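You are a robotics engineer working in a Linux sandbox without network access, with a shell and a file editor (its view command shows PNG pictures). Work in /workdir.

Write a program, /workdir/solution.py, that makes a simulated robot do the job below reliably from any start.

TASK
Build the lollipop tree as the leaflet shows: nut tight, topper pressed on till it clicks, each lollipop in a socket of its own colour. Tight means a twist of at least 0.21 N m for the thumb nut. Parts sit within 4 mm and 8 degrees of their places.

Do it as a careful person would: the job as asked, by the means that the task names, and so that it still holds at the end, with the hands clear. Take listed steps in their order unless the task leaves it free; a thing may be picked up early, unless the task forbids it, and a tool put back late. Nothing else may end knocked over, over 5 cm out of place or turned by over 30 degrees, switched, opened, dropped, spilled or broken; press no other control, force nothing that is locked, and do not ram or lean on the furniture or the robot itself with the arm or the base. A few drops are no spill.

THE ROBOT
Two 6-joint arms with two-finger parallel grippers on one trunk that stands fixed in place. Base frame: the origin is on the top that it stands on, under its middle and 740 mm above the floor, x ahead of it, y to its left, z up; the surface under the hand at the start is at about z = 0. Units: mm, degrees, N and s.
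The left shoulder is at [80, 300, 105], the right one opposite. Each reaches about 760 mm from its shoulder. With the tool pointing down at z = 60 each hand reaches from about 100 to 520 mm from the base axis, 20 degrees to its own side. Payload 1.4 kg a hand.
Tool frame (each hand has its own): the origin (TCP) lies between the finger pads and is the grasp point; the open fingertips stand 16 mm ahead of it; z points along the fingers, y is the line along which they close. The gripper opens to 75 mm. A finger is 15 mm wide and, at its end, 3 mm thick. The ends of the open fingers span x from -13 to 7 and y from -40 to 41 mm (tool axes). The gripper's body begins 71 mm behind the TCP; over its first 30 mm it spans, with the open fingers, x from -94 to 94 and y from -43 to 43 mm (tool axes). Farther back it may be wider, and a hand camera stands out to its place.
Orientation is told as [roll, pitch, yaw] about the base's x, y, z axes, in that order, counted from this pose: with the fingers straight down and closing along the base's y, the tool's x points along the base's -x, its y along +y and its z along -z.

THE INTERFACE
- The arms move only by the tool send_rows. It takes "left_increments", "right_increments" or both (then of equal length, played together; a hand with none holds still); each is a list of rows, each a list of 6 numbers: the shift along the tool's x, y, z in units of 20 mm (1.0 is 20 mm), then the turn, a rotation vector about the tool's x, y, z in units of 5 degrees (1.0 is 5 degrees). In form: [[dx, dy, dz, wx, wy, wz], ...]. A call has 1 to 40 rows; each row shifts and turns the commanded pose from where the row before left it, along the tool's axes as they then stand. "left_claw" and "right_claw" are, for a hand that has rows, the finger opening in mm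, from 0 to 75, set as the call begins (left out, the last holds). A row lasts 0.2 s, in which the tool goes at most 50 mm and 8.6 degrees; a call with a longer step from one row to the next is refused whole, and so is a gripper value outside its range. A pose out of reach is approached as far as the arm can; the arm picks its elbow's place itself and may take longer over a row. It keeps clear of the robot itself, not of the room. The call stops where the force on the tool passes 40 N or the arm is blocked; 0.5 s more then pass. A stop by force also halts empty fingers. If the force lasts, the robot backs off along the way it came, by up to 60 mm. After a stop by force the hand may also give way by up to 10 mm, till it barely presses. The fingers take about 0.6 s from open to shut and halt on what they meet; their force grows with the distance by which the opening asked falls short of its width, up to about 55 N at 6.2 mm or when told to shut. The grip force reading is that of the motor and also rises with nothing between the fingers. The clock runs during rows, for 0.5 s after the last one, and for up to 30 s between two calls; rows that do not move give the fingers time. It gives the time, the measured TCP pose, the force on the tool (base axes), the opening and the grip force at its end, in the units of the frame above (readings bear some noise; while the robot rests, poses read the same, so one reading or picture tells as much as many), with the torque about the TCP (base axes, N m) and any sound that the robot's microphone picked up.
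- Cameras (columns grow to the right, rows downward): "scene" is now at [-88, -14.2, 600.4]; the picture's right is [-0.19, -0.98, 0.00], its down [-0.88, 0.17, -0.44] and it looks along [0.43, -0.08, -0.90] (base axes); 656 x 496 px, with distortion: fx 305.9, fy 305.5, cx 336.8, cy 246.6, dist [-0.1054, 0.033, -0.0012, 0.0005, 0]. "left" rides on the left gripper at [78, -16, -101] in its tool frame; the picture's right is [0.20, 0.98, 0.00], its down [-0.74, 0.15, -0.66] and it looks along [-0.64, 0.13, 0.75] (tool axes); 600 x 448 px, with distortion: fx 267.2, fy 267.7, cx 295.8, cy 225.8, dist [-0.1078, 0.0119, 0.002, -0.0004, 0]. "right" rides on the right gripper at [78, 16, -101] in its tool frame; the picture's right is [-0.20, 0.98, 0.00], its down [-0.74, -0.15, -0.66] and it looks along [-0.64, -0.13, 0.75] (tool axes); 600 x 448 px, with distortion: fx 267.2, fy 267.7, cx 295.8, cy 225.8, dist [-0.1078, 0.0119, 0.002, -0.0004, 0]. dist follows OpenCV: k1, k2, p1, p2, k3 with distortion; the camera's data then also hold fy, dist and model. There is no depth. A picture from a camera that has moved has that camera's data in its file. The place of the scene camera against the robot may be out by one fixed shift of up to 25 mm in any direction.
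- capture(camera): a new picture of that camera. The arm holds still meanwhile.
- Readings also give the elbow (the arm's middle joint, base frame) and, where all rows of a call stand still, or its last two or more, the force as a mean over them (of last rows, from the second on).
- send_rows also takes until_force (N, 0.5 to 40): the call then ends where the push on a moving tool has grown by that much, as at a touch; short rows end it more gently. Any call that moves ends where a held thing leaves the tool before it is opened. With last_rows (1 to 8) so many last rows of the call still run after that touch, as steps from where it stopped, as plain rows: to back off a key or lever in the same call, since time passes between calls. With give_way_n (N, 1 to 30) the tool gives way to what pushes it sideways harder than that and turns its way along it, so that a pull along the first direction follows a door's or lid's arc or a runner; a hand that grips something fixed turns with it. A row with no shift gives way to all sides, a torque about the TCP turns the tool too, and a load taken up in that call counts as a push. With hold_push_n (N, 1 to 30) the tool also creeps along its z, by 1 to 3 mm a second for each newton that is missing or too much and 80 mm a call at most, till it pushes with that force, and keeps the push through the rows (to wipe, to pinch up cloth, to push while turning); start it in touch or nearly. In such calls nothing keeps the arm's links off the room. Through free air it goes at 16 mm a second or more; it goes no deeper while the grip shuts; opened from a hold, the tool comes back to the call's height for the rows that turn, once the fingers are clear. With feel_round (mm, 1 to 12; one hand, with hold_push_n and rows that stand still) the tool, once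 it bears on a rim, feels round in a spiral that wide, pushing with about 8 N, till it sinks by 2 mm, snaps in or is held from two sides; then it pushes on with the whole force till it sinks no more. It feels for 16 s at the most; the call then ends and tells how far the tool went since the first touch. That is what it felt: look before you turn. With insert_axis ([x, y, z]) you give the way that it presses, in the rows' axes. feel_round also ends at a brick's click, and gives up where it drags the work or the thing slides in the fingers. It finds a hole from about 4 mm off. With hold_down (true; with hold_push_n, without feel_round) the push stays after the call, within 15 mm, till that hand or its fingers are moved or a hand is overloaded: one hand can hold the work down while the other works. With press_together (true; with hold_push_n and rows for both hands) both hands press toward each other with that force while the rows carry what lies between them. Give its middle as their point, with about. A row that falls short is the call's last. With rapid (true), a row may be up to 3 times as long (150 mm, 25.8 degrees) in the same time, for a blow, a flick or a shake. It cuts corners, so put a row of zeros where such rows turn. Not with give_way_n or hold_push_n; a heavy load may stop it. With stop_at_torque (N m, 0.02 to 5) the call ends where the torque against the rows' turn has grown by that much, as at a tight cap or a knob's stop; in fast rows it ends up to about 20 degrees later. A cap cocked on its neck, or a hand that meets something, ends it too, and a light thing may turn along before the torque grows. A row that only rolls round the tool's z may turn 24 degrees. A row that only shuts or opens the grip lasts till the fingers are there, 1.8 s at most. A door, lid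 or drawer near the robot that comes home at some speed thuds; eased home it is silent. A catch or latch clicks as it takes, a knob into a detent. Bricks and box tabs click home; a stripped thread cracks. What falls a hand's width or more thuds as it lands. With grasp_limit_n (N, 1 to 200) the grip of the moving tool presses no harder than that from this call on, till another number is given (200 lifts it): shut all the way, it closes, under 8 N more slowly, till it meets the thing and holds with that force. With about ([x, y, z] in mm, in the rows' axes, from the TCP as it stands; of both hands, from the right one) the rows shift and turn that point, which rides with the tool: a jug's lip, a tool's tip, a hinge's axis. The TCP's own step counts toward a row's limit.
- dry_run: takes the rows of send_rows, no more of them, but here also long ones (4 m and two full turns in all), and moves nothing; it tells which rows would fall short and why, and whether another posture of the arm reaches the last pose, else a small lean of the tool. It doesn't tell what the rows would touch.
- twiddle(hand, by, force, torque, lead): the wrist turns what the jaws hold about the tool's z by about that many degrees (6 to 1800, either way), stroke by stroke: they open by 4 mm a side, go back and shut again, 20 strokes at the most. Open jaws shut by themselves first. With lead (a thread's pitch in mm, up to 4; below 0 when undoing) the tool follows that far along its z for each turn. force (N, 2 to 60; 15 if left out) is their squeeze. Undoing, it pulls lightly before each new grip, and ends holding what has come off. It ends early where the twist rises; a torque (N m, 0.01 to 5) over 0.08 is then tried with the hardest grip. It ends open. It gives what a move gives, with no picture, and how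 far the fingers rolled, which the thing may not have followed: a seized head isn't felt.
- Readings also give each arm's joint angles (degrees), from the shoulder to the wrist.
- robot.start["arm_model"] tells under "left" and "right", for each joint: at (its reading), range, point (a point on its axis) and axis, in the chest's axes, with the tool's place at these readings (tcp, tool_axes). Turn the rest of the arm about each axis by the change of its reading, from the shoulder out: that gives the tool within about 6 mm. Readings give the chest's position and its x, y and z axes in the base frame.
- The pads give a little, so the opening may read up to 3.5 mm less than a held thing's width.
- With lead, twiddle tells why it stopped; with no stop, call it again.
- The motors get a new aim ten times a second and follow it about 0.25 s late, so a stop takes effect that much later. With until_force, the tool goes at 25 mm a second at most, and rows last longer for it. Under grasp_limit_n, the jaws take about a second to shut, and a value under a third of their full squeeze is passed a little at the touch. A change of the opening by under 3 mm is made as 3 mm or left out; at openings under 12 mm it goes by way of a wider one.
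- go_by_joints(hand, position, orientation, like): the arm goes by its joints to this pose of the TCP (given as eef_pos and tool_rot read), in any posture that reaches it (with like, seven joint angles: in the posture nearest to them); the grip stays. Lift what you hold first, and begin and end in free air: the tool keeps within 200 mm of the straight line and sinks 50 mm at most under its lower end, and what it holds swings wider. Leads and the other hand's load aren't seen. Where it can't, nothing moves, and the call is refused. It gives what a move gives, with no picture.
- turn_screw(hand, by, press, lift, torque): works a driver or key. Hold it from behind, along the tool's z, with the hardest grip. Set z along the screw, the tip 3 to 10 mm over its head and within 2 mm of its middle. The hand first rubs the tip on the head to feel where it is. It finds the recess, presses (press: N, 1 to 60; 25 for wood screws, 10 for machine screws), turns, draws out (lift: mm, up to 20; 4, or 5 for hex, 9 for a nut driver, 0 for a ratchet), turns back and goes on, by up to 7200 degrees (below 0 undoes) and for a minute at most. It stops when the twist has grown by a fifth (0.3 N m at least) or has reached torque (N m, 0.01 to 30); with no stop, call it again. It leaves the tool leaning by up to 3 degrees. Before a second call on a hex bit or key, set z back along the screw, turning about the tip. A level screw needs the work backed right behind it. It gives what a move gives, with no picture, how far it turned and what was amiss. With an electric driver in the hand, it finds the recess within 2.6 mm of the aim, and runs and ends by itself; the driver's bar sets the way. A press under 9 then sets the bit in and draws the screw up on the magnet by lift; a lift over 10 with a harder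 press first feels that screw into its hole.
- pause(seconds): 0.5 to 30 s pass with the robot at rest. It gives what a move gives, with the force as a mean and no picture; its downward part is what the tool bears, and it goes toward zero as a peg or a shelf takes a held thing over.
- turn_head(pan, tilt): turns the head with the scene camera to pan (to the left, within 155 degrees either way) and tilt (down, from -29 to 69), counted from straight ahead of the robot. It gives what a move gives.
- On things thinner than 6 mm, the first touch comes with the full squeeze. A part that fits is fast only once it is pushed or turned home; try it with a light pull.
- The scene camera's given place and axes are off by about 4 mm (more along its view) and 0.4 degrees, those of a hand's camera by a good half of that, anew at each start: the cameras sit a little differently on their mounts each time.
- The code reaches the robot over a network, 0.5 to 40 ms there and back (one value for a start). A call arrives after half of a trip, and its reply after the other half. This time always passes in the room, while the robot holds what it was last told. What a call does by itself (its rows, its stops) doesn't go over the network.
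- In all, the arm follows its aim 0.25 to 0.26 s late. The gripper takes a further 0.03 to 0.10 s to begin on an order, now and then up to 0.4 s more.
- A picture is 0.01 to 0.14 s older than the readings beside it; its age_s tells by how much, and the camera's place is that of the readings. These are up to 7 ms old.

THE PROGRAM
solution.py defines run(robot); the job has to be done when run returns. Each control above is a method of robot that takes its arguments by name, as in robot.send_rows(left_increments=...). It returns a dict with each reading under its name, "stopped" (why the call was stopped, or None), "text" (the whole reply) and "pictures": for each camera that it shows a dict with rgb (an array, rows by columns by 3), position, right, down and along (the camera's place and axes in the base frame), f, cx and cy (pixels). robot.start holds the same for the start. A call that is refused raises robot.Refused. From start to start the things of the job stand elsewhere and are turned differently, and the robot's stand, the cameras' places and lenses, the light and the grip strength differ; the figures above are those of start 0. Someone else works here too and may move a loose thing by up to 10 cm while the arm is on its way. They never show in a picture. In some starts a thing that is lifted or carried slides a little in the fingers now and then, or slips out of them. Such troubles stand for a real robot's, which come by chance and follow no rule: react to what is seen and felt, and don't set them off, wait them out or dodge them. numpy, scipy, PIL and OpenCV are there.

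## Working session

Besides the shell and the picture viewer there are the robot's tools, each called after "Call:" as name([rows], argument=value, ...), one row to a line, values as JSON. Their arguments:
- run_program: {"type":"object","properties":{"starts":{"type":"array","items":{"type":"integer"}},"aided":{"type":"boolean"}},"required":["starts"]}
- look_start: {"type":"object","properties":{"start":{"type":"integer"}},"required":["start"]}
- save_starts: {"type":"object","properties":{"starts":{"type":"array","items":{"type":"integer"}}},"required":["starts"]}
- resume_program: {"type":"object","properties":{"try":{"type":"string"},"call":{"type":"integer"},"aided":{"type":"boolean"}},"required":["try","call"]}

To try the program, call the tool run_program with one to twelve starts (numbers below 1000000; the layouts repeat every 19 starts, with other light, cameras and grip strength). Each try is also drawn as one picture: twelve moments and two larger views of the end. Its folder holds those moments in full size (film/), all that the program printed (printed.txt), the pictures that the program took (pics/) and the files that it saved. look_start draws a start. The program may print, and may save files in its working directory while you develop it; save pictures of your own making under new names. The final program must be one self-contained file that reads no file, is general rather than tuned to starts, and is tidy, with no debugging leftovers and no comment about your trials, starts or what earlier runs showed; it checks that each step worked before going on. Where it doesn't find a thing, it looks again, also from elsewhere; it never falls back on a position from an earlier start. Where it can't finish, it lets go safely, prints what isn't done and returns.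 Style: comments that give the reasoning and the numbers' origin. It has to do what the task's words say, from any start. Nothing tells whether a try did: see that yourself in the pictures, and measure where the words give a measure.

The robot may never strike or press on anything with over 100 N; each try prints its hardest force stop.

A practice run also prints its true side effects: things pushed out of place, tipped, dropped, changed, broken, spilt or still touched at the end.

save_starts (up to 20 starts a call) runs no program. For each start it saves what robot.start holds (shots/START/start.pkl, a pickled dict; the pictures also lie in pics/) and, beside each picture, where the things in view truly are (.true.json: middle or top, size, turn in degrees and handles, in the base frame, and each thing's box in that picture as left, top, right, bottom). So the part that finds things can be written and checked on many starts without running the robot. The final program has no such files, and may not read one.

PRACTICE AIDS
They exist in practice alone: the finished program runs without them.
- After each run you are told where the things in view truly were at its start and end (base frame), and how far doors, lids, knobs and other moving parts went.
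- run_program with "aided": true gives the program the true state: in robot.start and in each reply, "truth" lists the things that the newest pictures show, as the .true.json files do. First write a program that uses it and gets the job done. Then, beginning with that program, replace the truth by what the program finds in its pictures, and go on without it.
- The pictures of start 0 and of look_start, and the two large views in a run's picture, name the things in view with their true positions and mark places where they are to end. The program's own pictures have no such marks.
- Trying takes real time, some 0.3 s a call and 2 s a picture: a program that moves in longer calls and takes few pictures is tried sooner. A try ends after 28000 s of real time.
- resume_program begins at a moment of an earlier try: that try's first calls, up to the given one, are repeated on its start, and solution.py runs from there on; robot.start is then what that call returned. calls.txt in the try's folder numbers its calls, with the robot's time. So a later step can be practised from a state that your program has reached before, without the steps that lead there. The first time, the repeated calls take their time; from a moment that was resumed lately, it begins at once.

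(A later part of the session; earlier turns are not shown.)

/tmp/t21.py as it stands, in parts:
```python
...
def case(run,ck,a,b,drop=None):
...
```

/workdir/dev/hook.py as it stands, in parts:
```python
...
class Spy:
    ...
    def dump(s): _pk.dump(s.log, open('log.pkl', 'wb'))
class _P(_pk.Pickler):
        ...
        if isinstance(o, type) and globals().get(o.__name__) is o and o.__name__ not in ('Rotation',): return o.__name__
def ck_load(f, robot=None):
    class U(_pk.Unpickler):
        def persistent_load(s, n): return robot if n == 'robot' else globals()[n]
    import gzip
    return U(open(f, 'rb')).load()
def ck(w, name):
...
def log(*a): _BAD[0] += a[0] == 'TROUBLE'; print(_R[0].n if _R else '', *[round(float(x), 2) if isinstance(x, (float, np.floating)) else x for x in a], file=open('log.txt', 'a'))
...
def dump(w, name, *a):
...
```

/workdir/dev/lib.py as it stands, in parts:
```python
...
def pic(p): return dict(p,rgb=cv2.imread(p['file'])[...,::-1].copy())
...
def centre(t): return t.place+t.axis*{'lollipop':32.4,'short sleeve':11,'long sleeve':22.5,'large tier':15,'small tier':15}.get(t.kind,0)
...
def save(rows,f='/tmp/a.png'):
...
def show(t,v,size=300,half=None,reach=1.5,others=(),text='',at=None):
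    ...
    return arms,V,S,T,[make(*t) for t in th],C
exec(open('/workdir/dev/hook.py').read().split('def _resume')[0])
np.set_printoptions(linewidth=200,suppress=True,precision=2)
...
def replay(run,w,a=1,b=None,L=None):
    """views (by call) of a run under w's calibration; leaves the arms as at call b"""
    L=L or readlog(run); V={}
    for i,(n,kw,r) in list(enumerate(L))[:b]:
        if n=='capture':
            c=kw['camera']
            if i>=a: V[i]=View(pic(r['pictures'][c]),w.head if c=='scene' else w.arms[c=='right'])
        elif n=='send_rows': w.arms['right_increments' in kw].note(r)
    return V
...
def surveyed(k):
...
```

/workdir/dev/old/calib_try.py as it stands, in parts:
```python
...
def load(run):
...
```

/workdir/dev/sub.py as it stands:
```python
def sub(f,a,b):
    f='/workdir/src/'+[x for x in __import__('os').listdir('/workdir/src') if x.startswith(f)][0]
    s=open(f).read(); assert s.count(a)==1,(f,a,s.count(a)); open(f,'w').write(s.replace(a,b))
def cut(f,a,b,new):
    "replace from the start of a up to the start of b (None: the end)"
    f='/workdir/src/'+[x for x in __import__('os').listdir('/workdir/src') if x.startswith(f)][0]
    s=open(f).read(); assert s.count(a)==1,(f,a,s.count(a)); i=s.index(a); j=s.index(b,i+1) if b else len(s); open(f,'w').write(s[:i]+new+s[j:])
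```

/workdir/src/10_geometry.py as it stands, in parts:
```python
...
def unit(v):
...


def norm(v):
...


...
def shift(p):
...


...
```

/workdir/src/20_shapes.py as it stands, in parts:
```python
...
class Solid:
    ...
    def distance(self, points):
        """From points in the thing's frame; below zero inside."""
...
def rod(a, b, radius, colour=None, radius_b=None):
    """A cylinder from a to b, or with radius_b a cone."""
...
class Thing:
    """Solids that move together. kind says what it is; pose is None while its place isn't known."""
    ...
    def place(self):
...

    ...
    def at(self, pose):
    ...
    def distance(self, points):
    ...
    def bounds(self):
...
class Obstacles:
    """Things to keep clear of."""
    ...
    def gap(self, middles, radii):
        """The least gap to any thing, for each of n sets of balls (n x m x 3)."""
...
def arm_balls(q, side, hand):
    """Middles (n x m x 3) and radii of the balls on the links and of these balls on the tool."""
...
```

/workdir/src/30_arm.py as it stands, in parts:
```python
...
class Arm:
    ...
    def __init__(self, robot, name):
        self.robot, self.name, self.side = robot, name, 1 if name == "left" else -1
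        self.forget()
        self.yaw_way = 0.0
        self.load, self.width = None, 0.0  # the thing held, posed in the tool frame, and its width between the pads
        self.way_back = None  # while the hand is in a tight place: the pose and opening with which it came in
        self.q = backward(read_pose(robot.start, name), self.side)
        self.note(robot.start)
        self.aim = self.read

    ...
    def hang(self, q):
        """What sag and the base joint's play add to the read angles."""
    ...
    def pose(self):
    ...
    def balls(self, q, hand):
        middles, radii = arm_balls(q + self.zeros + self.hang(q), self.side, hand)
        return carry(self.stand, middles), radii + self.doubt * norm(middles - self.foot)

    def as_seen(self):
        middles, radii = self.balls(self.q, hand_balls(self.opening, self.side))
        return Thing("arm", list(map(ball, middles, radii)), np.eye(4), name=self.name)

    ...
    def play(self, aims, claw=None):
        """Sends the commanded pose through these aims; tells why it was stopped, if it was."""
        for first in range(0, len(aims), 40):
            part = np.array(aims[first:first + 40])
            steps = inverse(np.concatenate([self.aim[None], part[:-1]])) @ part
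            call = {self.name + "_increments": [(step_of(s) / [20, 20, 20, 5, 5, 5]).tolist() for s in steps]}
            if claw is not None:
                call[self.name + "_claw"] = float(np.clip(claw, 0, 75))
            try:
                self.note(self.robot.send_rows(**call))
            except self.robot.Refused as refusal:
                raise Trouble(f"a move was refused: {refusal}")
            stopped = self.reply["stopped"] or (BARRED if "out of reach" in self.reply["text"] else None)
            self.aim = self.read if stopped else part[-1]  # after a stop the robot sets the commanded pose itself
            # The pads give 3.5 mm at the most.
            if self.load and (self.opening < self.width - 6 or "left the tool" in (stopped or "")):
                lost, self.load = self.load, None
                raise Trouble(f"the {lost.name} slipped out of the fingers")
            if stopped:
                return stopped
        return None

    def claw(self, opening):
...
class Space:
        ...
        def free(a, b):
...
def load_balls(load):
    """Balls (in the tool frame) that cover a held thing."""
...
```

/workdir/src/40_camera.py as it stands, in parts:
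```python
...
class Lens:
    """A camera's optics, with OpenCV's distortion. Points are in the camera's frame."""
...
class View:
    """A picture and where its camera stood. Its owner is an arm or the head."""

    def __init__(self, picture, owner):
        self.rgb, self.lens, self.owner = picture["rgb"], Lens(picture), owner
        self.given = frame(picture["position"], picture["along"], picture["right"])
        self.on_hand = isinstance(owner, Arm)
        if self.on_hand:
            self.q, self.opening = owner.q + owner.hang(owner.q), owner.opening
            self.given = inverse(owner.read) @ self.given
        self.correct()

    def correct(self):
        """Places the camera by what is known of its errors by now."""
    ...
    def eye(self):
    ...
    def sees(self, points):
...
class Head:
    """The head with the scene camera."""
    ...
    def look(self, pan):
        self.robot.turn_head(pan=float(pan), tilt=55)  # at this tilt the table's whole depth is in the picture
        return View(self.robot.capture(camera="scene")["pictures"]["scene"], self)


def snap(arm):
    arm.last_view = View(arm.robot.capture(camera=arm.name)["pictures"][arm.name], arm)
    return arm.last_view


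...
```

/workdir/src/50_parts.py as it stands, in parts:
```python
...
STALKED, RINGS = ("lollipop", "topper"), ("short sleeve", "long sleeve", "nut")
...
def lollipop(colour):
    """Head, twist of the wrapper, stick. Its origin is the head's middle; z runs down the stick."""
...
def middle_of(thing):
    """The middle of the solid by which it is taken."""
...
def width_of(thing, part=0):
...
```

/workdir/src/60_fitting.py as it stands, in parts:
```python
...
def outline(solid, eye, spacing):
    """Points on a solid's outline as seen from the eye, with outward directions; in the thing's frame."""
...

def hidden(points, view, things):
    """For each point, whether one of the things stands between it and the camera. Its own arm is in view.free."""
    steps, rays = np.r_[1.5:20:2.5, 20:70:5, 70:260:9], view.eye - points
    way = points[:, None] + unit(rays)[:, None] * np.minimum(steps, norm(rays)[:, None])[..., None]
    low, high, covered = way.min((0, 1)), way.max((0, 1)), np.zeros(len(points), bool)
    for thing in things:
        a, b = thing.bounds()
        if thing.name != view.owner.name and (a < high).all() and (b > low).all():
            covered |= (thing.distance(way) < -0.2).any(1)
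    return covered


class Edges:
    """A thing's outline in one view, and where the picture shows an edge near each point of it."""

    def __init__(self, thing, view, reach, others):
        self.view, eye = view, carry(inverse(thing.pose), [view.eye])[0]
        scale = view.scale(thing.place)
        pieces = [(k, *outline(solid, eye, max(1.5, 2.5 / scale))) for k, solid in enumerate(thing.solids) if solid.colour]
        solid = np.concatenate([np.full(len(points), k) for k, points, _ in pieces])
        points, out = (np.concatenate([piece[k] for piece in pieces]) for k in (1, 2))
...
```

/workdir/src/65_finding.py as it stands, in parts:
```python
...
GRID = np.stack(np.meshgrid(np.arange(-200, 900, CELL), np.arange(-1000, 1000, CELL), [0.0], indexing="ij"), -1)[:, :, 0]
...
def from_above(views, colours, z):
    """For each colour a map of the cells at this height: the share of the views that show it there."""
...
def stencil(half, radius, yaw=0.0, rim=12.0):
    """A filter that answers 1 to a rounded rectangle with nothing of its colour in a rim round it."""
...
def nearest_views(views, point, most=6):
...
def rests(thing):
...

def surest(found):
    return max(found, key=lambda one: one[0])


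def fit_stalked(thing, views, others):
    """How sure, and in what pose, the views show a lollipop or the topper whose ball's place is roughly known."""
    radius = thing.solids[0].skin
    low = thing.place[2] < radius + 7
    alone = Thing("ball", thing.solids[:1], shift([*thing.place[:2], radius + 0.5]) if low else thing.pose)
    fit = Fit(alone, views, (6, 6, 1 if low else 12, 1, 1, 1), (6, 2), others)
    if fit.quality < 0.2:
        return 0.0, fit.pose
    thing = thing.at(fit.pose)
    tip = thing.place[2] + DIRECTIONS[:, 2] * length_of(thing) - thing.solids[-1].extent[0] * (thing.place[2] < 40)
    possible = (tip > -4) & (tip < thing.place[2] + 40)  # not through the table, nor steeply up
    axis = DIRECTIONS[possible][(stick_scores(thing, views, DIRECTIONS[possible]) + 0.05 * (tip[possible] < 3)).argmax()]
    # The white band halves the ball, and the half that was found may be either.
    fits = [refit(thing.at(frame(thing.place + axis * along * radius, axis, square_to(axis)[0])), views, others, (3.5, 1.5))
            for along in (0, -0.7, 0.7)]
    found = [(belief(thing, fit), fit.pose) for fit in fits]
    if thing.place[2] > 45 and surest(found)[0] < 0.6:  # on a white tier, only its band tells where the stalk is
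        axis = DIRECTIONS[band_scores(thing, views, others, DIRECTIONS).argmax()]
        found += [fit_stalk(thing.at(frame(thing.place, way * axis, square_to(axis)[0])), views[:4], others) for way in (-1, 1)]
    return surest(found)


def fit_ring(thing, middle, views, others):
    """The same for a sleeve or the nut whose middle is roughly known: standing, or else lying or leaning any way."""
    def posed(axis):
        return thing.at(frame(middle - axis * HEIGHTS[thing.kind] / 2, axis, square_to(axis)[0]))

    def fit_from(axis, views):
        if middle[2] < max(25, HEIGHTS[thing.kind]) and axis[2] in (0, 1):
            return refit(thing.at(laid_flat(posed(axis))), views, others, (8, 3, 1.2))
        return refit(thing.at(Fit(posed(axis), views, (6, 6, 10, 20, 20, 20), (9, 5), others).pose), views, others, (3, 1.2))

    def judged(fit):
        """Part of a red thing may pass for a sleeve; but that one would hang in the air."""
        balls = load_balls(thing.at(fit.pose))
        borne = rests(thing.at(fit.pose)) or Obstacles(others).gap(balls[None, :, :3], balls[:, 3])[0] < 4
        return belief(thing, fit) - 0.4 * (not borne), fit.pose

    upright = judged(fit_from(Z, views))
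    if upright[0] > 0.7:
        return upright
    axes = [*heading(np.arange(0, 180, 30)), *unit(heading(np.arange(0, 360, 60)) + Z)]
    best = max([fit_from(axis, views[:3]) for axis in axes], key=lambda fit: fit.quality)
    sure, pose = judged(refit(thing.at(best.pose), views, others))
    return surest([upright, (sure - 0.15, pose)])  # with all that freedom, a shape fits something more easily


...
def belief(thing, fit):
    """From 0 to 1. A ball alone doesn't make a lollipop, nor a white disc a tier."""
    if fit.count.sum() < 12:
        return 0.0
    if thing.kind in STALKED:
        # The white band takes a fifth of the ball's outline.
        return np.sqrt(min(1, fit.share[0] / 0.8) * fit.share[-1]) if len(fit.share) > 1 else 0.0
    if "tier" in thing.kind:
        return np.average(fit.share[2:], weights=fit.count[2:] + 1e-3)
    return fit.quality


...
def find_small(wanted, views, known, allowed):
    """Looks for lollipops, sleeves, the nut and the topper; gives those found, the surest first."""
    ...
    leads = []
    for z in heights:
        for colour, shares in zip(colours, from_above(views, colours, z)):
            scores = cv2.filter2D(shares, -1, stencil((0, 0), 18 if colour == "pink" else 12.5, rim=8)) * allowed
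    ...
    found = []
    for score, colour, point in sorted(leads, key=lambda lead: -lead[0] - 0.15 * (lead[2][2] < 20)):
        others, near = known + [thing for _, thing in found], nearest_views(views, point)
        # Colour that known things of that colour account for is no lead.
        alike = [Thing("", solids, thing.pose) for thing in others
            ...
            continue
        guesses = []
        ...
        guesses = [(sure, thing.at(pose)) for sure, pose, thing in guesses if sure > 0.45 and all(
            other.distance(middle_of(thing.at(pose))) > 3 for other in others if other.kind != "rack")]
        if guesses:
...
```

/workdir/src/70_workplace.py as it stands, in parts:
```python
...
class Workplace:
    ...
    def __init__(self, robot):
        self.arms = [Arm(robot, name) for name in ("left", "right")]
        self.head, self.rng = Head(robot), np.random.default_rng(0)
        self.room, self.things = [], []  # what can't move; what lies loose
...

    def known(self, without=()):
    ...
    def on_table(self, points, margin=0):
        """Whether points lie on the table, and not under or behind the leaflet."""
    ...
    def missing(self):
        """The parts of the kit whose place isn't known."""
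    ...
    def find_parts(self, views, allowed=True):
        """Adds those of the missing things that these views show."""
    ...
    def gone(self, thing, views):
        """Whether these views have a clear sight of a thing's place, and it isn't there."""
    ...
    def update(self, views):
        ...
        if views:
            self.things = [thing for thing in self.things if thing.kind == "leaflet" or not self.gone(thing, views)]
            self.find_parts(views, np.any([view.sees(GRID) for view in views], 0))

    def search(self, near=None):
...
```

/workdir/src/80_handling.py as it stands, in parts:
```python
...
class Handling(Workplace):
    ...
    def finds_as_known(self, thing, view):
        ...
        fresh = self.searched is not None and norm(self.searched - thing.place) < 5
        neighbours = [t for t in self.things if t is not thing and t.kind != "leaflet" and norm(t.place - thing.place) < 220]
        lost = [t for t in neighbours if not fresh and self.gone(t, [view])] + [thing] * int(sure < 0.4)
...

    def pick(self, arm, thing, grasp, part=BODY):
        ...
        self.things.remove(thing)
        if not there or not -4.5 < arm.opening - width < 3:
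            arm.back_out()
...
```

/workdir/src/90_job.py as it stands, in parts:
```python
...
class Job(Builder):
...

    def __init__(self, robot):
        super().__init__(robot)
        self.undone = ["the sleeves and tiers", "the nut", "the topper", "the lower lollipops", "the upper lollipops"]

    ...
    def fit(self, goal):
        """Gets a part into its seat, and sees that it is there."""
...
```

View /tmp/a.png

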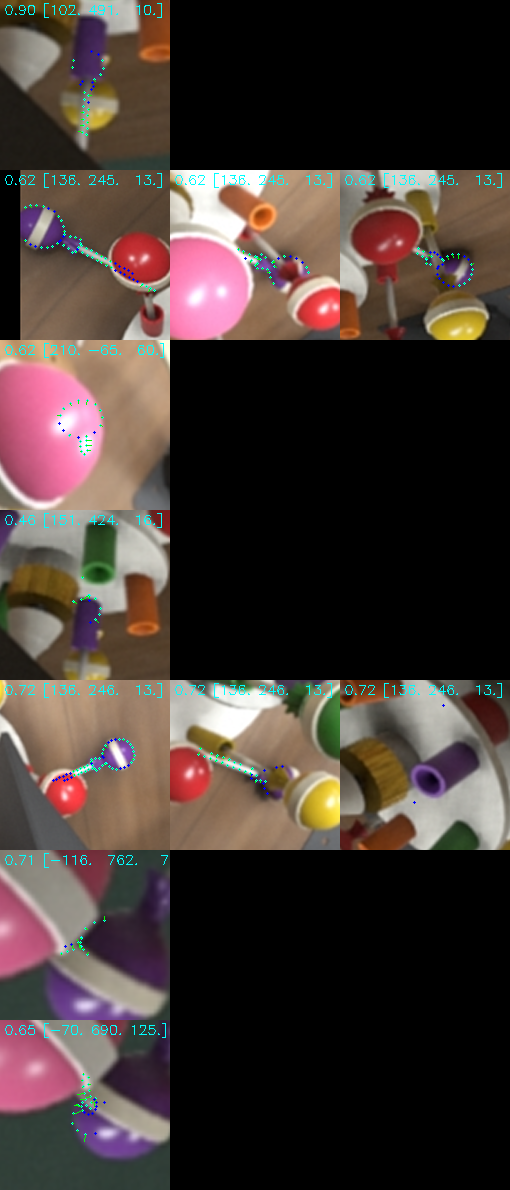

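```bash
cd /workdir; cat > /tmp/t23.py <<'E'
exec(open('/workdir/dev/lib.py').read())
for run,name in (('031_start3','large tier'),('031_start9','small tier'),('031_start15','nut')):
    L=pickle.load(open(f'/workdir/runs/{run}/log.pkl','rb')); last=None
    for i,(n,kw,r) in enumerate(L[:230]):
        for t in r.get('truth') or []:
            if t['name']==name and (last is None or norm(np.array(t['centre'])-last)>3): last=np.array(t['centre']); print(run,i,name,last,t.get('yaw'))
for k in (3,6,7,9,11,12,13,14,15,16,17,18):
    fs=sorted(glob.glob(f'/workdir/runs/031_start{k}/ck_*.pkl'),key=lambda f:int(f.split('ck_')[1].split('_')[0])); fs=[f for f in fs if 'over' not in f]
    print(k,[[ (t.name[:3],t.place[:2].round().tolist()) for t in ck_load(f).things if t.kind=='rack'] for f in (fs[0],fs[-1])])
E
python /tmp/t23.py
```

```text
031_start3 0 large tier [292. 247.  15.] -87.0
031_start3 141 large tier [239. 238.  15.] -83.0
031_start3 197 large tier [240. 238.  72.] -83.0
031_start3 198 large tier [345.  58. 217.] 107.0
031_start3 199 large tier [310.  26. 179.] 90.0
031_start3 203 large tier [310.  24. 169.] 90.0
031_start3 206 large tier [311.  24. 158.] 89.0
031_start3 207 large tier [312.  25. 121.] 89.0
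031_start3 208 large tier [312.  25.  61.] 89.0
031_start9 0 small tier [161. -80.  15.] 9.0
031_start9 187 small tier [207. -36.  15.] 9.0
031_start9 205 small tier [206. -34.  70.] 8.0
031_start9 206 small tier [310. 124. 178.] 90.0
031_start9 211 small tier [312. 126. 170.] 91.0
031_start9 213 small tier [313. 127. 156.] 90.0
031_start9 214 small tier [312. 125. 121.] 90.0
3 [[('192', [316.0, -315.0]), ('144', [314.0, 405.0])], [('192', [316.0, -315.0]), ('144', [314.0, 405.0])]]
6 [[('144', [329.0, 666.0]), ('192', [315.0, -109.0])], [('144', [329.0, 666.0]), ('192', [316.0, -108.0])]]
7 [[('144', [314.0, 509.0]), ('192', [323.0, -212.0])], [('144', [314.0, 509.0]), ('192', [323.0, -212.0])]]
9 [[('144', [302.0, 492.0]), ('192', [320.0, -219.0])], [('144', [302.0, 492.0]), ('192', [320.0, -220.0])]]
11 [[('144', [251.0, 236.0]), ('192', [319.0, -512.0])], [('144', [251.0, 236.0]), ('192', [319.0, -512.0])]]
12 [[('144', [318.0, 211.0]), ('192', [335.0, -509.0])], [('144', [318.0, 211.0]), ('192', [335.0, -509.0])]]
13 [[('192', [307.0, -192.0]), ('144', [325.0, 508.0])], [('144', [325.0, 508.0]), ('192', [309.0, -190.0])]]
14 [[('144', [313.0, 212.0]), ('192', [331.0, -508.0])], [('144', [313.0, 212.0]), ('192', [331.0, -508.0])]]
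15 [[('192', [326.0, -319.0]), ('144', [301.0, 454.0])], [('144', [301.0, 454.0]), ('192', [326.0, -319.0])]]
16 [[('144', [318.0, 303.0]), ('192', [315.0, -419.0])], [('144', [318.0, 303.0]), ('192', [315.0, -419.0])]]
17 [[('192', [319.0, -111.0]), ('144', [308.0, 609.0])], [('192', [319.0, -111.0]), ('144', [308.0, 609.0])]]
18 [[('144', [308.0, 505.0]), ('192', [310.0, -214.0])], [('144', [308.0, 505.0]), ('192', [310.0, -214.0])]]
```

```bash
cd /workdir; cat > /tmp/e.py <<'E'
exec(open('/workdir/dev/sub.py').read())
cut('60','def hidden(points','class Edges','''def hidden(points, view, things):
    """For each point, whether one of the things stands between it and the camera. Its own arm is in view.free."""
    rays = view.eye - points
    steps = np.r_[1.5:20:2.5, 20:70:5, 70:norm(rays).max() if view.on_hand else 300:9]  # the head's camera is inside the trunk
    way = points[:, None] + unit(rays)[:, None] * np.minimum(steps, norm(rays)[:, None])[..., None]
    low, high, covered = way.min((0, 1)), way.max((0, 1)), np.zeros(len(points), bool)
    for thing in things:
        a, b = thing.bounds()
        if thing.name != view.owner.name and (a < high).all() and (b > low).all():
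            near = np.nonzero(((way > a) & (way < b)).all(-1))
            covered[near[0][thing.distance(way[near]) < -0.2]] = True
    return covered


''')
sub('65','''def surest(found):''','''def borne(thing, others):
    """Whether the table or another thing bears it. Parts of larger things may pass for one that hangs in the air."""
    if rests(thing) or (thing.kind in STALKED and abs(thing.place[2] - width_of(thing) / 2) < 4):
        return True
    balls, bearers = load_balls(thing), [other for other in others if other.kind not in ("leaflet", "wall")]
    return Obstacles(bearers).gap(balls[None, :, :3], balls[:, 3])[0] < 4


def surest(found):''')
cut('65','''    def judged(fit):''','''    upright = judged''','''    def judged(fit):
        return belief(thing, fit) - 0.4 * (not borne(thing.at(fit.pose), others)), fit.pose

''')
sub('65','''    return surest(found)


def fit_ring''','''    return surest([(sure - 0.4 * (not borne(thing.at(pose), others)), pose) for sure, pose in found])


def fit_ring''')
sub('65','''        others, near = known + [thing for _, thing in found], nearest_views(views, point)
''','''        others = known + [thing for _, thing in found]
        near = nearest_views([view for view in views if view.sees(point) and not hidden(
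            point + 25 * unit(view.eye - point)[None], view, others)[0]], point)
''')
sub('70','''            self.things = [thing for thing in self.things if thing.kind == "leaflet" or not self.gone(thing, views)]
            self.find_parts(views, np.any([view.sees(GRID) for view in views], 0))
''','''            gone = [thing for thing in self.things if thing.kind != "leaflet" and self.gone(thing, views)]
            self.things = [thing for thing in self.things if thing not in gone]
            self.find_parts(views, np.any([view.sees(GRID) for view in views], 0))
            # No search goes after a rack, so the arms keep clear of its old place till they know a new one.
            self.things += [t for t in gone if t.kind == "rack" and all(t.name != other.name for other in self.things)]
''')
sub('80','''t is not thing and t.kind != "leaflet" and norm''','''t is not thing and t.kind not in ("leaflet", "rack") and norm''')
sub('80','''        if not there or not -4.5 < arm.opening - width < 3:''','''        if not there or not max(1, width - 4.5) < arm.opening < width + 3:''')
sub('30','''self.opening < self.width - 6 or''','''self.opening < max(1, self.width - 6) or''')
sub('30','''            if stopped:
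                return stopped
        return None
''','''            if "leant" in self.reply["text"]:  # no force is read for a link, so nothing stops it but this
                self.girth = min(self.girth + 6, 12)
                stopped = stopped or "the arm leant on something"
            if stopped:
                return stopped
        return None
''')
sub('30','''        self.yaw_way = 0.0
''','''        self.yaw_way = 0.0
        self.girth = 0.0  # added to the links' radii once they have touched something
''')
sub('30','''        middles, radii = arm_balls(q + self.zeros + self.hang(q), self.side, hand)
''','''        middles, radii = arm_balls(q + self.zeros + self.hang(q), self.side, hand)
        radii[:-len(hand)] += self.girth
''')
E
python /tmp/e.py; sed -i 's/^def ck_load(f, robot=None):/Arm.girth = 0.0\ndef ck_load(f, robot=None):/' dev/hook.py; python /tmp/t21.py; cat /tmp/t12.py
```

```text
031_start6 1207 1223 6 ['purple lollipop'] [(1209, 'left'), (1211, 'left'), (1213, 'left'), (1216, 'right'), (1218, 'right'), (1220, 'right')]
   0.62 purple lollipop [136.14 245.3   12.93] [ 0.95  0.28 -0.15]
   0.48 purple lollipop [69.34 31.37 30.66] [-0.9   0.31  0.32]
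031_start6 1225 1246 9 ['purple lollipop'] [(1226, 'left'), (1228, 'left'), (1230, 'left'), (1232, 'left'), (1234, 'left'), (1236, 'left'), (1239, 'right'), (1241, 'right'), (1243, 'right')]
   0.76 purple lollipop [135.83 245.53  12.87] [ 0.94  0.3  -0.15]
031_start6 1248 1269 9 ['purple lollipop'] [(1249, 'left'), (1251, 'left'), (1253, 'left'), (1255, 'left'), (1257, 'left'), (1259, 'left'), (1262, 'right'), (1264, 'right'), (1266, 'right')]
   0.8 purple lollipop [135.81 245.64  13.05] [ 0.94  0.3  -0.15]
exec(open('/workdir/dev/lib.py').read())
for k in map(int,sys.argv[1:]):
    w,V=surveyed(k); old=list(w.things); w.things=[t for t in old if t.kind=='leaflet']; t0=time.time(); w.find_parts(V)
    bad=[(t.name,t.place.round().tolist(),round(min([norm(t.place-u.place) for u in old if u.name==t.name]+[999]))) for t in w.things if min([norm(t.place-u.place) for u in old if u.name==t.name]+[999])>3]
    print(k,round(time.time()-t0),len(w.things),[t.name for t in w.missing()],bad,flush=True)
```

```bash
cd /workdir; (python /tmp/t12.py 0 1 2 3 4 5 6 7 8 9 > /tmp/o1.txt 2>&1 &  python /tmp/t12.py 10 11 12 13 14 15 16 17 18 > /tmp/o2.txt 2>&1; wait); cat /tmp/o1.txt /tmp/o2.txt
```

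```text
0 25 23 [] []
1 21 23 [] [('144 mm rack', [320.0, 200.0, -0.0], 721), ('192 mm rack', [310.0, -520.0, -0.0], 721)]
2 31 23 [] []
3 32 21 ['yellow lollipop', 'orange lollipop'] []
4 23 23 [] [('144 mm rack', [317.0, 202.0, 0.0], 722), ('192 mm rack', [318.0, -520.0, -0.0], 721)]
5 23 23 [] [('144 mm rack', [316.0, 205.0, 0.0], 722), ('192 mm rack', [319.0, -515.0, -0.0], 720)]
6 29 23 [] []
7 28 23 [] []
8 20 23 [] []
9 35 23 [] []
10 24 23 [] []
11 22 23 [] []
12 18 23 [] []
13 26 23 [] []
14 21 23 [] []
15 31 23 [] []
16 26 23 [] []
17 22 23 [] []
18 22 23 [] [('red lollipop', [491.0, 516.0, 18.0], 6)]
```

```bash
cd /workdir; cat > /tmp/t24.py <<'E'
exec(open('/workdir/dev/lib.py').read())
w,V=surveyed(3); old=list(w.things); w.things=[t for t in old if t.kind=='leaflet']; w.find_parts(V)
L=pickle.load(open('/workdir/runs/031_start3/log.pkl','rb')); T={}
for n,kw,r in L[:139]:
    for t in r.get('truth') or []: T[(t['name'],)+tuple(t['centre'])]=t
rows=[]
for k,t in T.items():
    if 'lollipop' in t['name'] and min(norm(centre(u)-t['centre']) for u in w.things if u.name==t['name'])>15:
        print(t); c=np.array(t['centre']); vs=nearest_views(V,c,8); print([(u.name,u.place,u.axis) for u in old if u.name==t['name']])
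        rows.append([show(w.things[1],v,170,70,reach=0,at=c,text=v.owner.name) for v in vs])
save(rows); pickle.dump([k for k in T],open('/tmp/T3.pkl','wb'))
E
python /tmp/t24.py
```

```text
{'name': 'yellow lollipop', 'centre': [162.0, -224.0, 9.0], 'size': [27.0, 27.0, 90.0], 'yaw': -96.0, 'tilt': 81, 'foot_top_z': [-12.0, 29.0]}
[('yellow lollipop', array([ 99.63, 122.39,  13.05]), array([-0.49,  0.86, -0.15])), ('yellow lollipop', array([473.14, 170.97,  13.2 ]), array([-0.99, -0.01, -0.14])), ('yellow lollipop', array([ 257.67, -257.8 ,   13.5 ]), array([ 0.98, -0.13, -0.14]))]
{'name': 'orange lollipop', 'centre': [491.0, -271.0, 9.0], 'size': [27.0, 27.0, 90.0], 'yaw': 71.0, 'tilt': 81, 'foot_top_z': [-12.0, 29.0]}
[('orange lollipop', array([ 515.37, -281.17,   13.14]), array([-0.94,  0.32, -0.15])), ('orange lollipop', array([ 330.06, -241.7 ,   13.11]), array([ 0.99, -0.07, -0.15]))]
```

View /tmp/a.png

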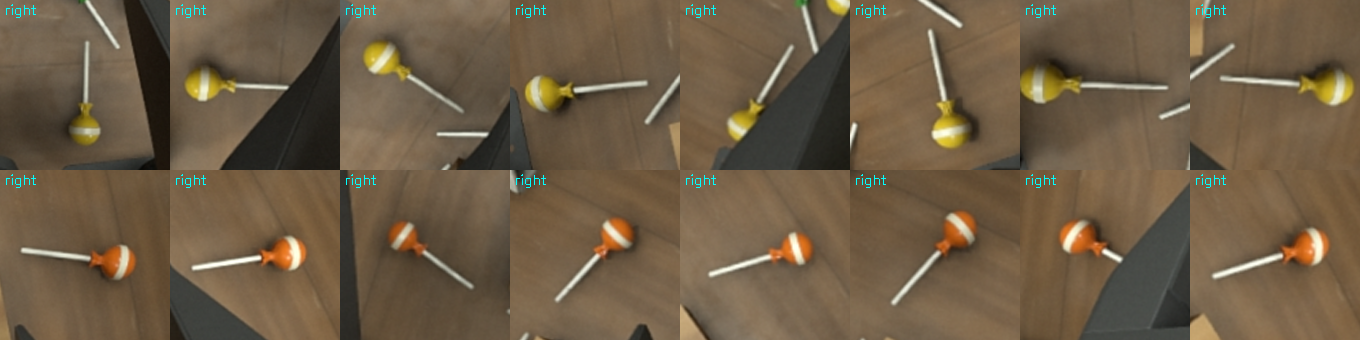

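```bash
cd /workdir; cat > /tmp/t25.py <<'E'
exec(open('/workdir/dev/lib.py').read())
w,V=surveyed(3); print(len(V),[a.doubt for a in w.arms])
rows=[]
for col,p in (('yellow',[130,-221,13]),('orange',[515,-281,13])):
    p=np.array(p,float); others=[t for t in w.known() if norm(t.place-p)>15]
    sh=from_above(V,[col],13)[0]; sc=cv2.filter2D(sh,-1,stencil((0,0),12.5,rim=8)); m=norm((GRID-p)[...,:2])<25; print(col,sc[m].max(),GRID[m][sc[m].argmax()])
    p=GRID[m][sc[m].argmax()]+13*Z
    near=nearest_views(V,p); print([V.index(v) for v in near])
    t=lollipop(col); s,pose=fit_stalked(t.at(shift(p)),near,others); print(s,pose[:3,3],pose[:3,2])
    rows.append([show(t.at(pose),v,220,60,others=others,text=V.index(v)) for v in near])
save(rows)
E
python /tmp/t25.py
```

```text
48 [0.0, 0.0]
yellow 0.50451547 [ 124. -220.    0.]
[18, 17, 43, 41, 23, 22]
0.7262575925552184 [ 123.4  -221.53   12.93] [ 0.98 -0.11 -0.15]
orange 0.5930475 [ 508. -280.    0.]
[41, 42, 26, 21, 20, 22]
0.0 [ 511.38 -279.42   11.03] [-0. -0.  1.]
```

View /tmp/a.png

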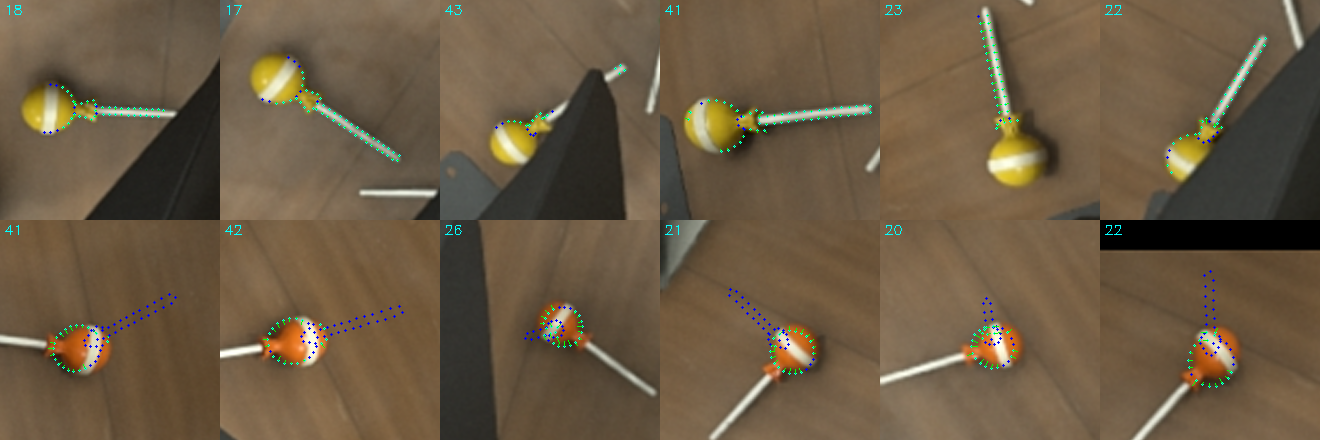

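```bash
cd /workdir; cat > /tmp/e.py <<'E'
exec(open('/workdir/dev/sub.py').read())
sub('60','''    """For each point, whether one of the things stands between it and the camera. Its own arm is in view.free."""
    rays = view.eye - points
    steps = np.r_[1.5:20:2.5, 20:70:5, 70:norm(rays).max() if view.on_hand else 300:9]  # the head's camera is inside the trunk
''','''    """For each point, whether one of the things stands between it and the camera.

    The camera's own hand is in view.free, and the trunk's shape is too generous to tell by.
    """
    rays = view.eye - points
    steps = np.r_[1.5:20:2.5, 20:70:5, 70:norm(rays).max():9]
''')
sub('60','''if thing.name != view.owner.name and (a''','''if thing.name not in (view.owner.name, "trunk") and (a''')
sub('65','''for other in others if other.kind != "rack")]''','''for other in others if other.kind not in ("rack", "trunk"))]''')
sub('65','''    if fit.quality < 0.2:
        return 0.0, fit.pose''','''    if fit.quality < 0.1:
        return 0.0, fit.pose''')
E
python /tmp/e.py; (python /tmp/t12.py 0 1 2 3 4 5 6 7 8 9 > /tmp/o1.txt 2>&1 &  python /tmp/t12.py 10 11 12 13 14 15 16 17 18 > /tmp/o2.txt 2>&1; wait); cat /tmp/o1.txt /tmp/o2.txt; python /tmp/t21.py
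```

```text
0 33 23 [] []
1 22 23 [] [('144 mm rack', [320.0, 200.0, -0.0], 721), ('192 mm rack', [310.0, -520.0, -0.0], 721)]
2 39 23 [] []
3 38 23 [] [('yellow lollipop', [124.0, -222.0, 13.0], 139)]
4 25 23 [] [('144 mm rack', [317.0, 202.0, 0.0], 722), ('192 mm rack', [318.0, -520.0, -0.0], 721)]
5 32 23 [] [('144 mm rack', [316.0, 205.0, 0.0], 722), ('192 mm rack', [319.0, -515.0, -0.0], 720)]
6 40 23 [] []
7 41 23 [] []
8 29 23 [] []
9 44 23 [] []
10 31 23 [] []
11 21 23 [] []
12 20 23 [] []
13 26 23 [] []
14 23 23 [] []
15 36 23 [] []
16 33 23 [] []
17 31 22 ['green lollipop'] []
18 30 23 [] []
031_start6 1207 1223 6 ['purple lollipop'] [(1209, 'left'), (1211, 'left'), (1213, 'left'), (1216, 'right'), (1218, 'right'), (1220, 'right')]
   0.71 purple lollipop [ 59.7  346.67  13.15] [ 0.99 -0.14  0.01]
   0.62 purple lollipop [136.14 245.3   12.93] [ 0.95  0.28 -0.15]
   0.46 purple lollipop [ 99.12 341.04  53.61] [ 0.94 -0.35 -0.03]
031_start6 1225 1246 9 ['purple lollipop'] [(1226, 'left'), (1228, 'left'), (1230, 'left'), (1232, 'left'), (1234, 'left'), (1236, 'left'), (1239, 'right'), (1241, 'right'), (1243, 'right')]
   0.76 purple lollipop [135.83 245.53  12.87] [ 0.94  0.3  -0.15]
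031_start6 1248 1269 9 ['purple lollipop'] [(1249, 'left'), (1251, 'left'), (1253, 'left'), (1255, 'left'), (1257, 'left'), (1259, 'left'), (1262, 'right'), (1264, 'right'), (1266, 'right')]
   0.8 purple lollipop [135.81 245.64  13.05] [ 0.94  0.3  -0.15]
   0.71 purple lollipop [ -38.37 -130.79   13.06] [ 0.96  0.24 -0.14]
```

```bash
cd /workdir; cat > /tmp/t22.py <<'E'
exec(open('/tmp/t21.py').read().split('if __name__')[0])
rows=[]
for c in (('031_start6',1206,1207,1223),('031_start6',1206,1248,1269)):
    w,V=case(*c); 
    for s,t in find_small(w.missing(),V,w.known(),w.on_table(GRID)&np.any([v.sees(GRID) for v in V],0)):
        vs=nearest_views(V,t.place)
        if norm(t.place-[136,245,13])>10: rows.append([show(t,v,170,70,others=w.known(),text=f'{s:.2f} {t.place.round()} {len(vs)}') for v in vs])
w,V=surveyed(17); old=list(w.things); w.things=[t for t in old if t.kind=='leaflet']; w.find_parts(V)
for t in old:
    if t.name=='green lollipop' and min(norm(t.place-u.place) for u in w.things if u.name==t.name)>5:
        print(t.place,t.axis); rows.append([show(t,v,170,70,others=w.known()) for v in nearest_views(V,t.place)])
        for z in (13,38):
            sh=from_above(V,['green'],z)[0]; sc=cv2.filter2D(sh,-1,stencil((0,0),12.5,rim=8)); m=norm((GRID-t.place)[...,:2])<25; p=GRID[m][sc[m].argmax()]+z*Z
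            near=nearest_views([view for view in V if view.sees(p) and not hidden(p + 25 * unit(view.eye - p)[None], view, w.known())[0]], p)
            s,pose=fit_stalked(t.at(shift(p)),near,w.known()); print(z,sc[m].max(),p,s,pose[:3,3],pose[:3,2])
            rows.append([show(t.at(pose),v,170,70,others=w.known()) for v in near])
save(rows)
E
python /tmp/t22.py
```

```text
031_start6 1207 1223 6 ['purple lollipop'] [(1209, 'left'), (1211, 'left'), (1213, 'left'), (1216, 'right'), (1218, 'right'), (1220, 'right')]
031_start6 1248 1269 9 ['purple lollipop'] [(1249, 'left'), (1251, 'left'), (1253, 'left'), (1255, 'left'), (1257, 'left'), (1259, 'left'), (1262, 'right'), (1264, 'right'), (1266, 'right')]
[ 61.16 454.32  13.1 ] [ 0.79 -0.6  -0.15]
13 0.33046544 [ 68. 448.  13.] 0.4451933673243095 [ 61.59 454.3   13.15] [ 0.79 -0.6  -0.14]
38 0.21781099 [ 84. 448.  38.] 0.0 [ 84.57 445.97  37.35] [0. 0. 1.]
```

View /tmp/a.png

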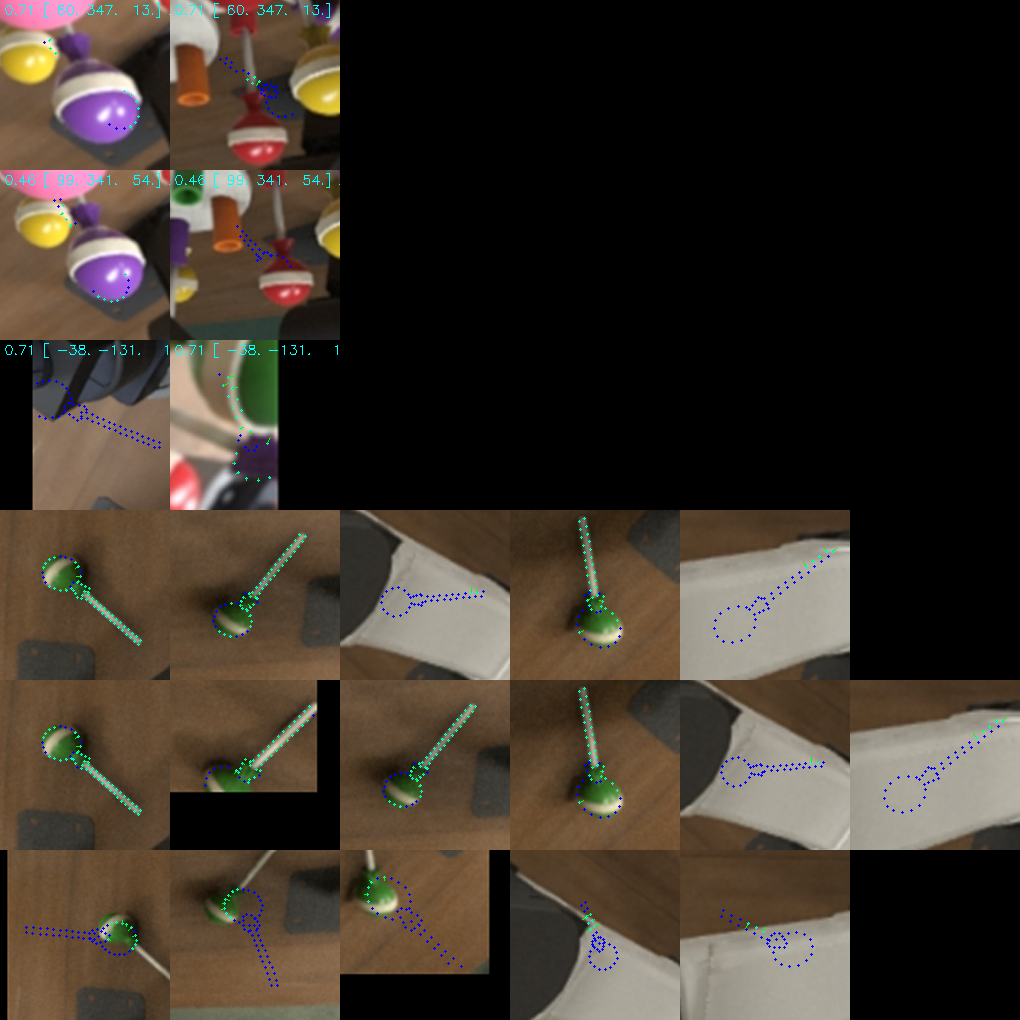

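```bash
cd /workdir; cat > /tmp/e.py <<'E'
exec(open('/workdir/dev/sub.py').read())
sub('60','''    The camera's own hand is in view.free, and the trunk's shape is too generous to tell by.
''','''    The camera's own hand is in view.free, and the trunk's padded shape is too generous to tell by.
''')
sub('60','''    for thing in things:
        a, b = thing.bounds()
        if thing.name not in''','''    for thing in [*things, *view.links]:
        a, b = thing.bounds()
        if thing.name not in''')
sub('40','''    """A picture and where its camera stood. Its owner is an arm or the head."""

    def __init__(self, picture, owner):
        self.rgb, self.lens, self.owner = picture["rgb"], Lens(picture), owner
''','''    """A picture and where its camera stood. Its owner is an arm or the head; the given arms may be in its way."""

    def __init__(self, picture, owner, arms):
        self.rgb, self.lens, self.owner = picture["rgb"], Lens(picture), owner
        self.links = [arm.links() for arm in arms]
''')
sub('40','''    def __init__(self, robot):
        self.robot, self.mount = robot, np.zeros(6)''','''    def __init__(self, robot, arms):
        self.robot, self.arms, self.mount = robot, arms, np.zeros(6)''')
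sub('40','''["pictures"]["scene"], self)''','''["pictures"]["scene"], self, self.arms)''')
sub('40','''["pictures"][arm.name], arm)''','''["pictures"][arm.name], arm, [arm])''')
sub('70','''Head(robot), np''','''Head(robot, self.arms), np''')
sub('30','''    def as_seen(self):
''','''    def links(self):
        """The arm up to its wrist, as a thing that hides others."""
        middles, radii = arm_balls(self.q, self.side, np.zeros((0, 4)))
        return Thing("links", [rod(self.foot, self.foot + 190 * Z, 45), *map(ball, middles, 0.9 * radii)], np.eye(4))

    def as_seen(self):
''')
sub('65','''        # The white band takes a fifth of the ball's outline.
        return np.sqrt(min(1, fit.share[0] / 0.8) * fit.share[-1]) if len(fit.share) > 1 else 0.0
''','''        # The white band takes a fifth of the ball's outline. A few points alone match many things.
        shown = min(1, fit.count[0] / 20) * min(1, fit.count[-1] / 12)
        return np.sqrt(min(1, fit.share[0] / 0.8) * fit.share[-1] * shown)
''')
sub('65','''            other.distance(middle_of(thing.at(pose))) > 3 for other in others if other.kind not in ("rack", "trunk"))]''','''            other.distance(middle_of(thing.at(pose))) > (-6 if other.kind == "trunk" else 3) for other in others if other.kind != "rack")]''')
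E
python /tmp/e.py; grep -n 'belief(' src/*.py | cut -c1-170; python - <<'E'
s=open('/workdir/dev/lib.py').read()
s=s.replace("V[i]=View(pic(r['pictures'][c]),w.head if c=='scene' else w.arms[c=='right'])","V[i]=View(pic(r['pictures'][c]),w.head if c=='scene' else w.arms[c=='right'],w.arms if c=='scene' else [w.arms[c=='right']])")
open('/workdir/dev/lib.py','w').write(s)
s=open('/workdir/dev/hook.py').read()
s=s.replace("Arm.girth = 0.0\n","Arm.girth = 0.0; View.links = []\n").replace("    return U(open(f, 'rb')).load()","    w = U(open(f, 'rb')).load(); w.head.arms = w.arms; return w")
open('/workdir/dev/hook.py','w').write(s)
E
grep -n 'View(\|Head(' dev/dry.py
```

```text
src/65_finding.py:156:    found = [(belief(thing, fit), fit.pose) for fit in fits]
src/65_finding.py:174:        return belief(thing, fit) - 0.4 * (not borne(thing.at(fit.pose), others)), fit.pose
src/65_finding.py:262:def belief(thing, fit):
src/65_finding.py:314:    if "tier" in thing.kind and belief(thing, fit) < 0.5:  # it may have fallen onto something
src/65_finding.py:317:        fit = max(fit, *fits, key=lambda one: belief(thing, one) + 0.1 * (one is fit))
src/65_finding.py:318:    if belief(thing, fit) > 0.3:
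src/70_workplace.py:195:        return fit.count.sum() >= 25 and max(belief(thing, fit), fit.quality * ("tier" not in thing.kind)) < 0.2
src/80_handling.py:127:        sure, pose = belief(thing, fit), fit.pose
src/80_handling.py:188:            sure, pose = belief(held, fit), fit.pose
src/85_building.py:47:        if belief(guide, fit) < 0.4:
src/85_building.py:53:        log("tree", belief(guide, fit), step_of(inverse(guide.pose) @ found.pose))
src/85_building.py:57:            log("tier", belief(thing, fit), step_of(inverse(thing.pose) @ fit.pose))
src/85_building.py:58:            if belief(thing, fit) > 0.3:
src/85_building.py:95:            beliefs.append(max(belief(tier, whole), belief(mark, close) - 0.3))
src/85_building.py:96:            log(" view", belief(tier, whole), close.quality, off - ray * (off @ ray))
src/85_building.py:110:        log("sits", goal.thing.name, fit.count.sum(), belief(thing, fit), step_of(inverse(goal.seat) @ fit.pose))
src/85_building.py:113:        return bool(belief(thing, fit) > 0.3 and -7 < goal.height_of(thing.at(fit.pose)) < 4)
src/85_building.py:187:            log("guide", fit.count.sum(), belief(guide, fit), (fit.pose - guide.pose)[:3, 3])
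src/85_building.py:188:            if fit.count.sum() > 30 and (belief(guide, fit) < 0.2 or norm((fit.pose - guide.pose)[:2, 3]) > 5):
```

```bash
cd /workdir; (python /tmp/t12.py 0 1 2 3 4 5 6 7 8 9 > /tmp/o1.txt 2>&1 &  python /tmp/t12.py 10 11 12 13 14 15 16 17 18 > /tmp/o2.txt 2>&1; wait); cat /tmp/o1.txt /tmp/o2.txt; python /tmp/t21.py; cat dev/dry.py | head -50
```

```text
0 34 23 [] []
1 23 23 [] [('144 mm rack', [320.0, 200.0, -0.0], 721), ('192 mm rack', [310.0, -520.0, -0.0], 721)]
2 43 23 [] []
3 37 23 [] [('yellow lollipop', [124.0, -222.0, 13.0], 139)]
4 26 23 [] [('144 mm rack', [317.0, 202.0, 0.0], 722), ('192 mm rack', [318.0, -520.0, -0.0], 721)]
5 31 23 [] [('144 mm rack', [316.0, 205.0, 0.0], 722), ('192 mm rack', [319.0, -515.0, -0.0], 720)]
6 41 23 [] []
7 42 23 [] []
8 29 23 [] []
9 47 23 [] []
10 31 23 [] []
11 22 23 [] []
12 19 23 [] []
13 30 23 [] []
14 20 23 [] []
15 38 23 [] []
16 31 23 [] []
17 32 23 [] []
18 29 23 [] []
031_start6 1207 1223 6 ['purple lollipop'] [(1209, 'left'), (1211, 'left'), (1213, 'left'), (1216, 'right'), (1218, 'right'), (1220, 'right')]
   0.62 purple lollipop [136.14 245.3   12.93] [ 0.95  0.28 -0.15]
031_start6 1225 1246 9 ['purple lollipop'] [(1226, 'left'), (1228, 'left'), (1230, 'left'), (1232, 'left'), (1234, 'left'), (1236, 'left'), (1239, 'right'), (1241, 'right'), (1243, 'right')]
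   0.76 purple lollipop [135.83 245.53  12.87] [ 0.94  0.3  -0.15]
031_start6 1248 1269 9 ['purple lollipop'] [(1249, 'left'), (1251, 'left'), (1253, 'left'), (1255, 'left'), (1257, 'left'), (1259, 'left'), (1262, 'right'), (1264, 'right'), (1266, 'right')]
   0.8 purple lollipop [135.81 245.64  13.05] [ 0.94  0.3  -0.15]
"""whole plan on a surveyed layout, with a kinematic robot and perfect sight"""
exec(open('/workdir/dev/lib.py').read())
import traceback
class Fake:
    class Refused(Exception): pass
    def __init__(s,w): s.w=w; s.r=dict(w.arms[1].reply); s.T={a.name:a.read.copy() for a in w.arms}; s.width=0; s.n=0; s.r['clock']=0
    def send_rows(s,**k):
        s.n+=1
        for h in s.T:
            rows=k.get(h+'_increments',[]); assert len(rows)<=40
            for r in rows:
                r=np.array(r)*[20,20,20,5,5,5]; assert norm(r[:3])<50 and norm(r[3:])<8.6,r
                s.T[h]=s.T[h]@pose_of(r); s.r['clock']+=.2
            s.r[h+'_eef_pos']=s.T[h][:3,3].copy(); s.r[h+'_tool_rot']=Rotation.from_matrix((s.T[h]@TOOL_DOWN)[:3,:3]).as_euler('xyz',degrees=True)
            s.r[h+'_wrist_force']=[0,0,0]
            if h+'_claw' in k: s.r[h+'_opening']=k[h+'_claw'] or s.width
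        s.r['stopped']=None; s.r['text']=''
        return dict(s.r)
EV=[]
def log(*a): EV.append(a)
def snap(arm): return arm.last_view
def ready(w):
    w.play=12; w.__dict__.setdefault('searched',None); w.__dict__.setdefault('failed',[]); R=Fake(w)
    for a in w.arms: a.robot=R; a.width=0; a.aim=a.read
    pick=w.pick
    def p(arm,thing,grasp,part=BODY):
        R.width=width_of(thing,part); ok=pick(arm,thing,grasp,part); EV.append(('pick',thing.name,part,ok,thing.place.round())); return ok
    w.pick=p; w.finds_as_known=lambda t,v:True
    def search(near=None): raise Trouble('search')
    w.search=search
    return R
def put(w,goal):
    n=len(EV); t0=time.time()
    try:
        arm=w.fetch(goal); w.bring(arm,goal)
        if goal.mark: w.watch(arm,goal)
        assert w.line_up(arm,goal); arm.line(goal.at(15 if not goal.mark else 0)@inverse(arm.load.pose)); w.leave(arm,goal); r=''
    except Trouble as e:
        r='FAIL '+str(e)+str([f.name for f in traceback.extract_tb(e.__traceback__)][1:])
        try: w.free_hands()
        except Trouble as e: r+=' +'+str(e)
        w.tree.append(goal.thing.at(goal.seat))
    ev=EV[n:]; picks=[e for e in ev if e[0]=='pick']; nw=any(e[0]=='watch' and isinstance(e[-1],str) for e in ev)
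    if r or len(picks)>2 or nw or time.time()-t0>25: print('  ',goal.thing.name,r,[(e[1][:8],e[2],e[3],e[4].tolist()) for e in picks],'nowatch'*nw,round(time.time()-t0),flush=True)
def whole(w):
    n=len(EV); t0=time.time(); w.make_room()
    z=HEIGHTS['base']
    for thing in sleeve('short sleeve'),tier('large tier'),sleeve('long sleeve'),tier('small tier'):
        put(w,Goal(thing,w.tree[0],shift(z*Z),STUD_TOP+5-z,(0,12,25,40))); z+=HEIGHTS[thing.kind]
    put(w,Goal(nut(),w.tree[0],shift(THREAD_TOP*Z),STUD_TOP+4-THREAD_TOP,(0,12)))
```

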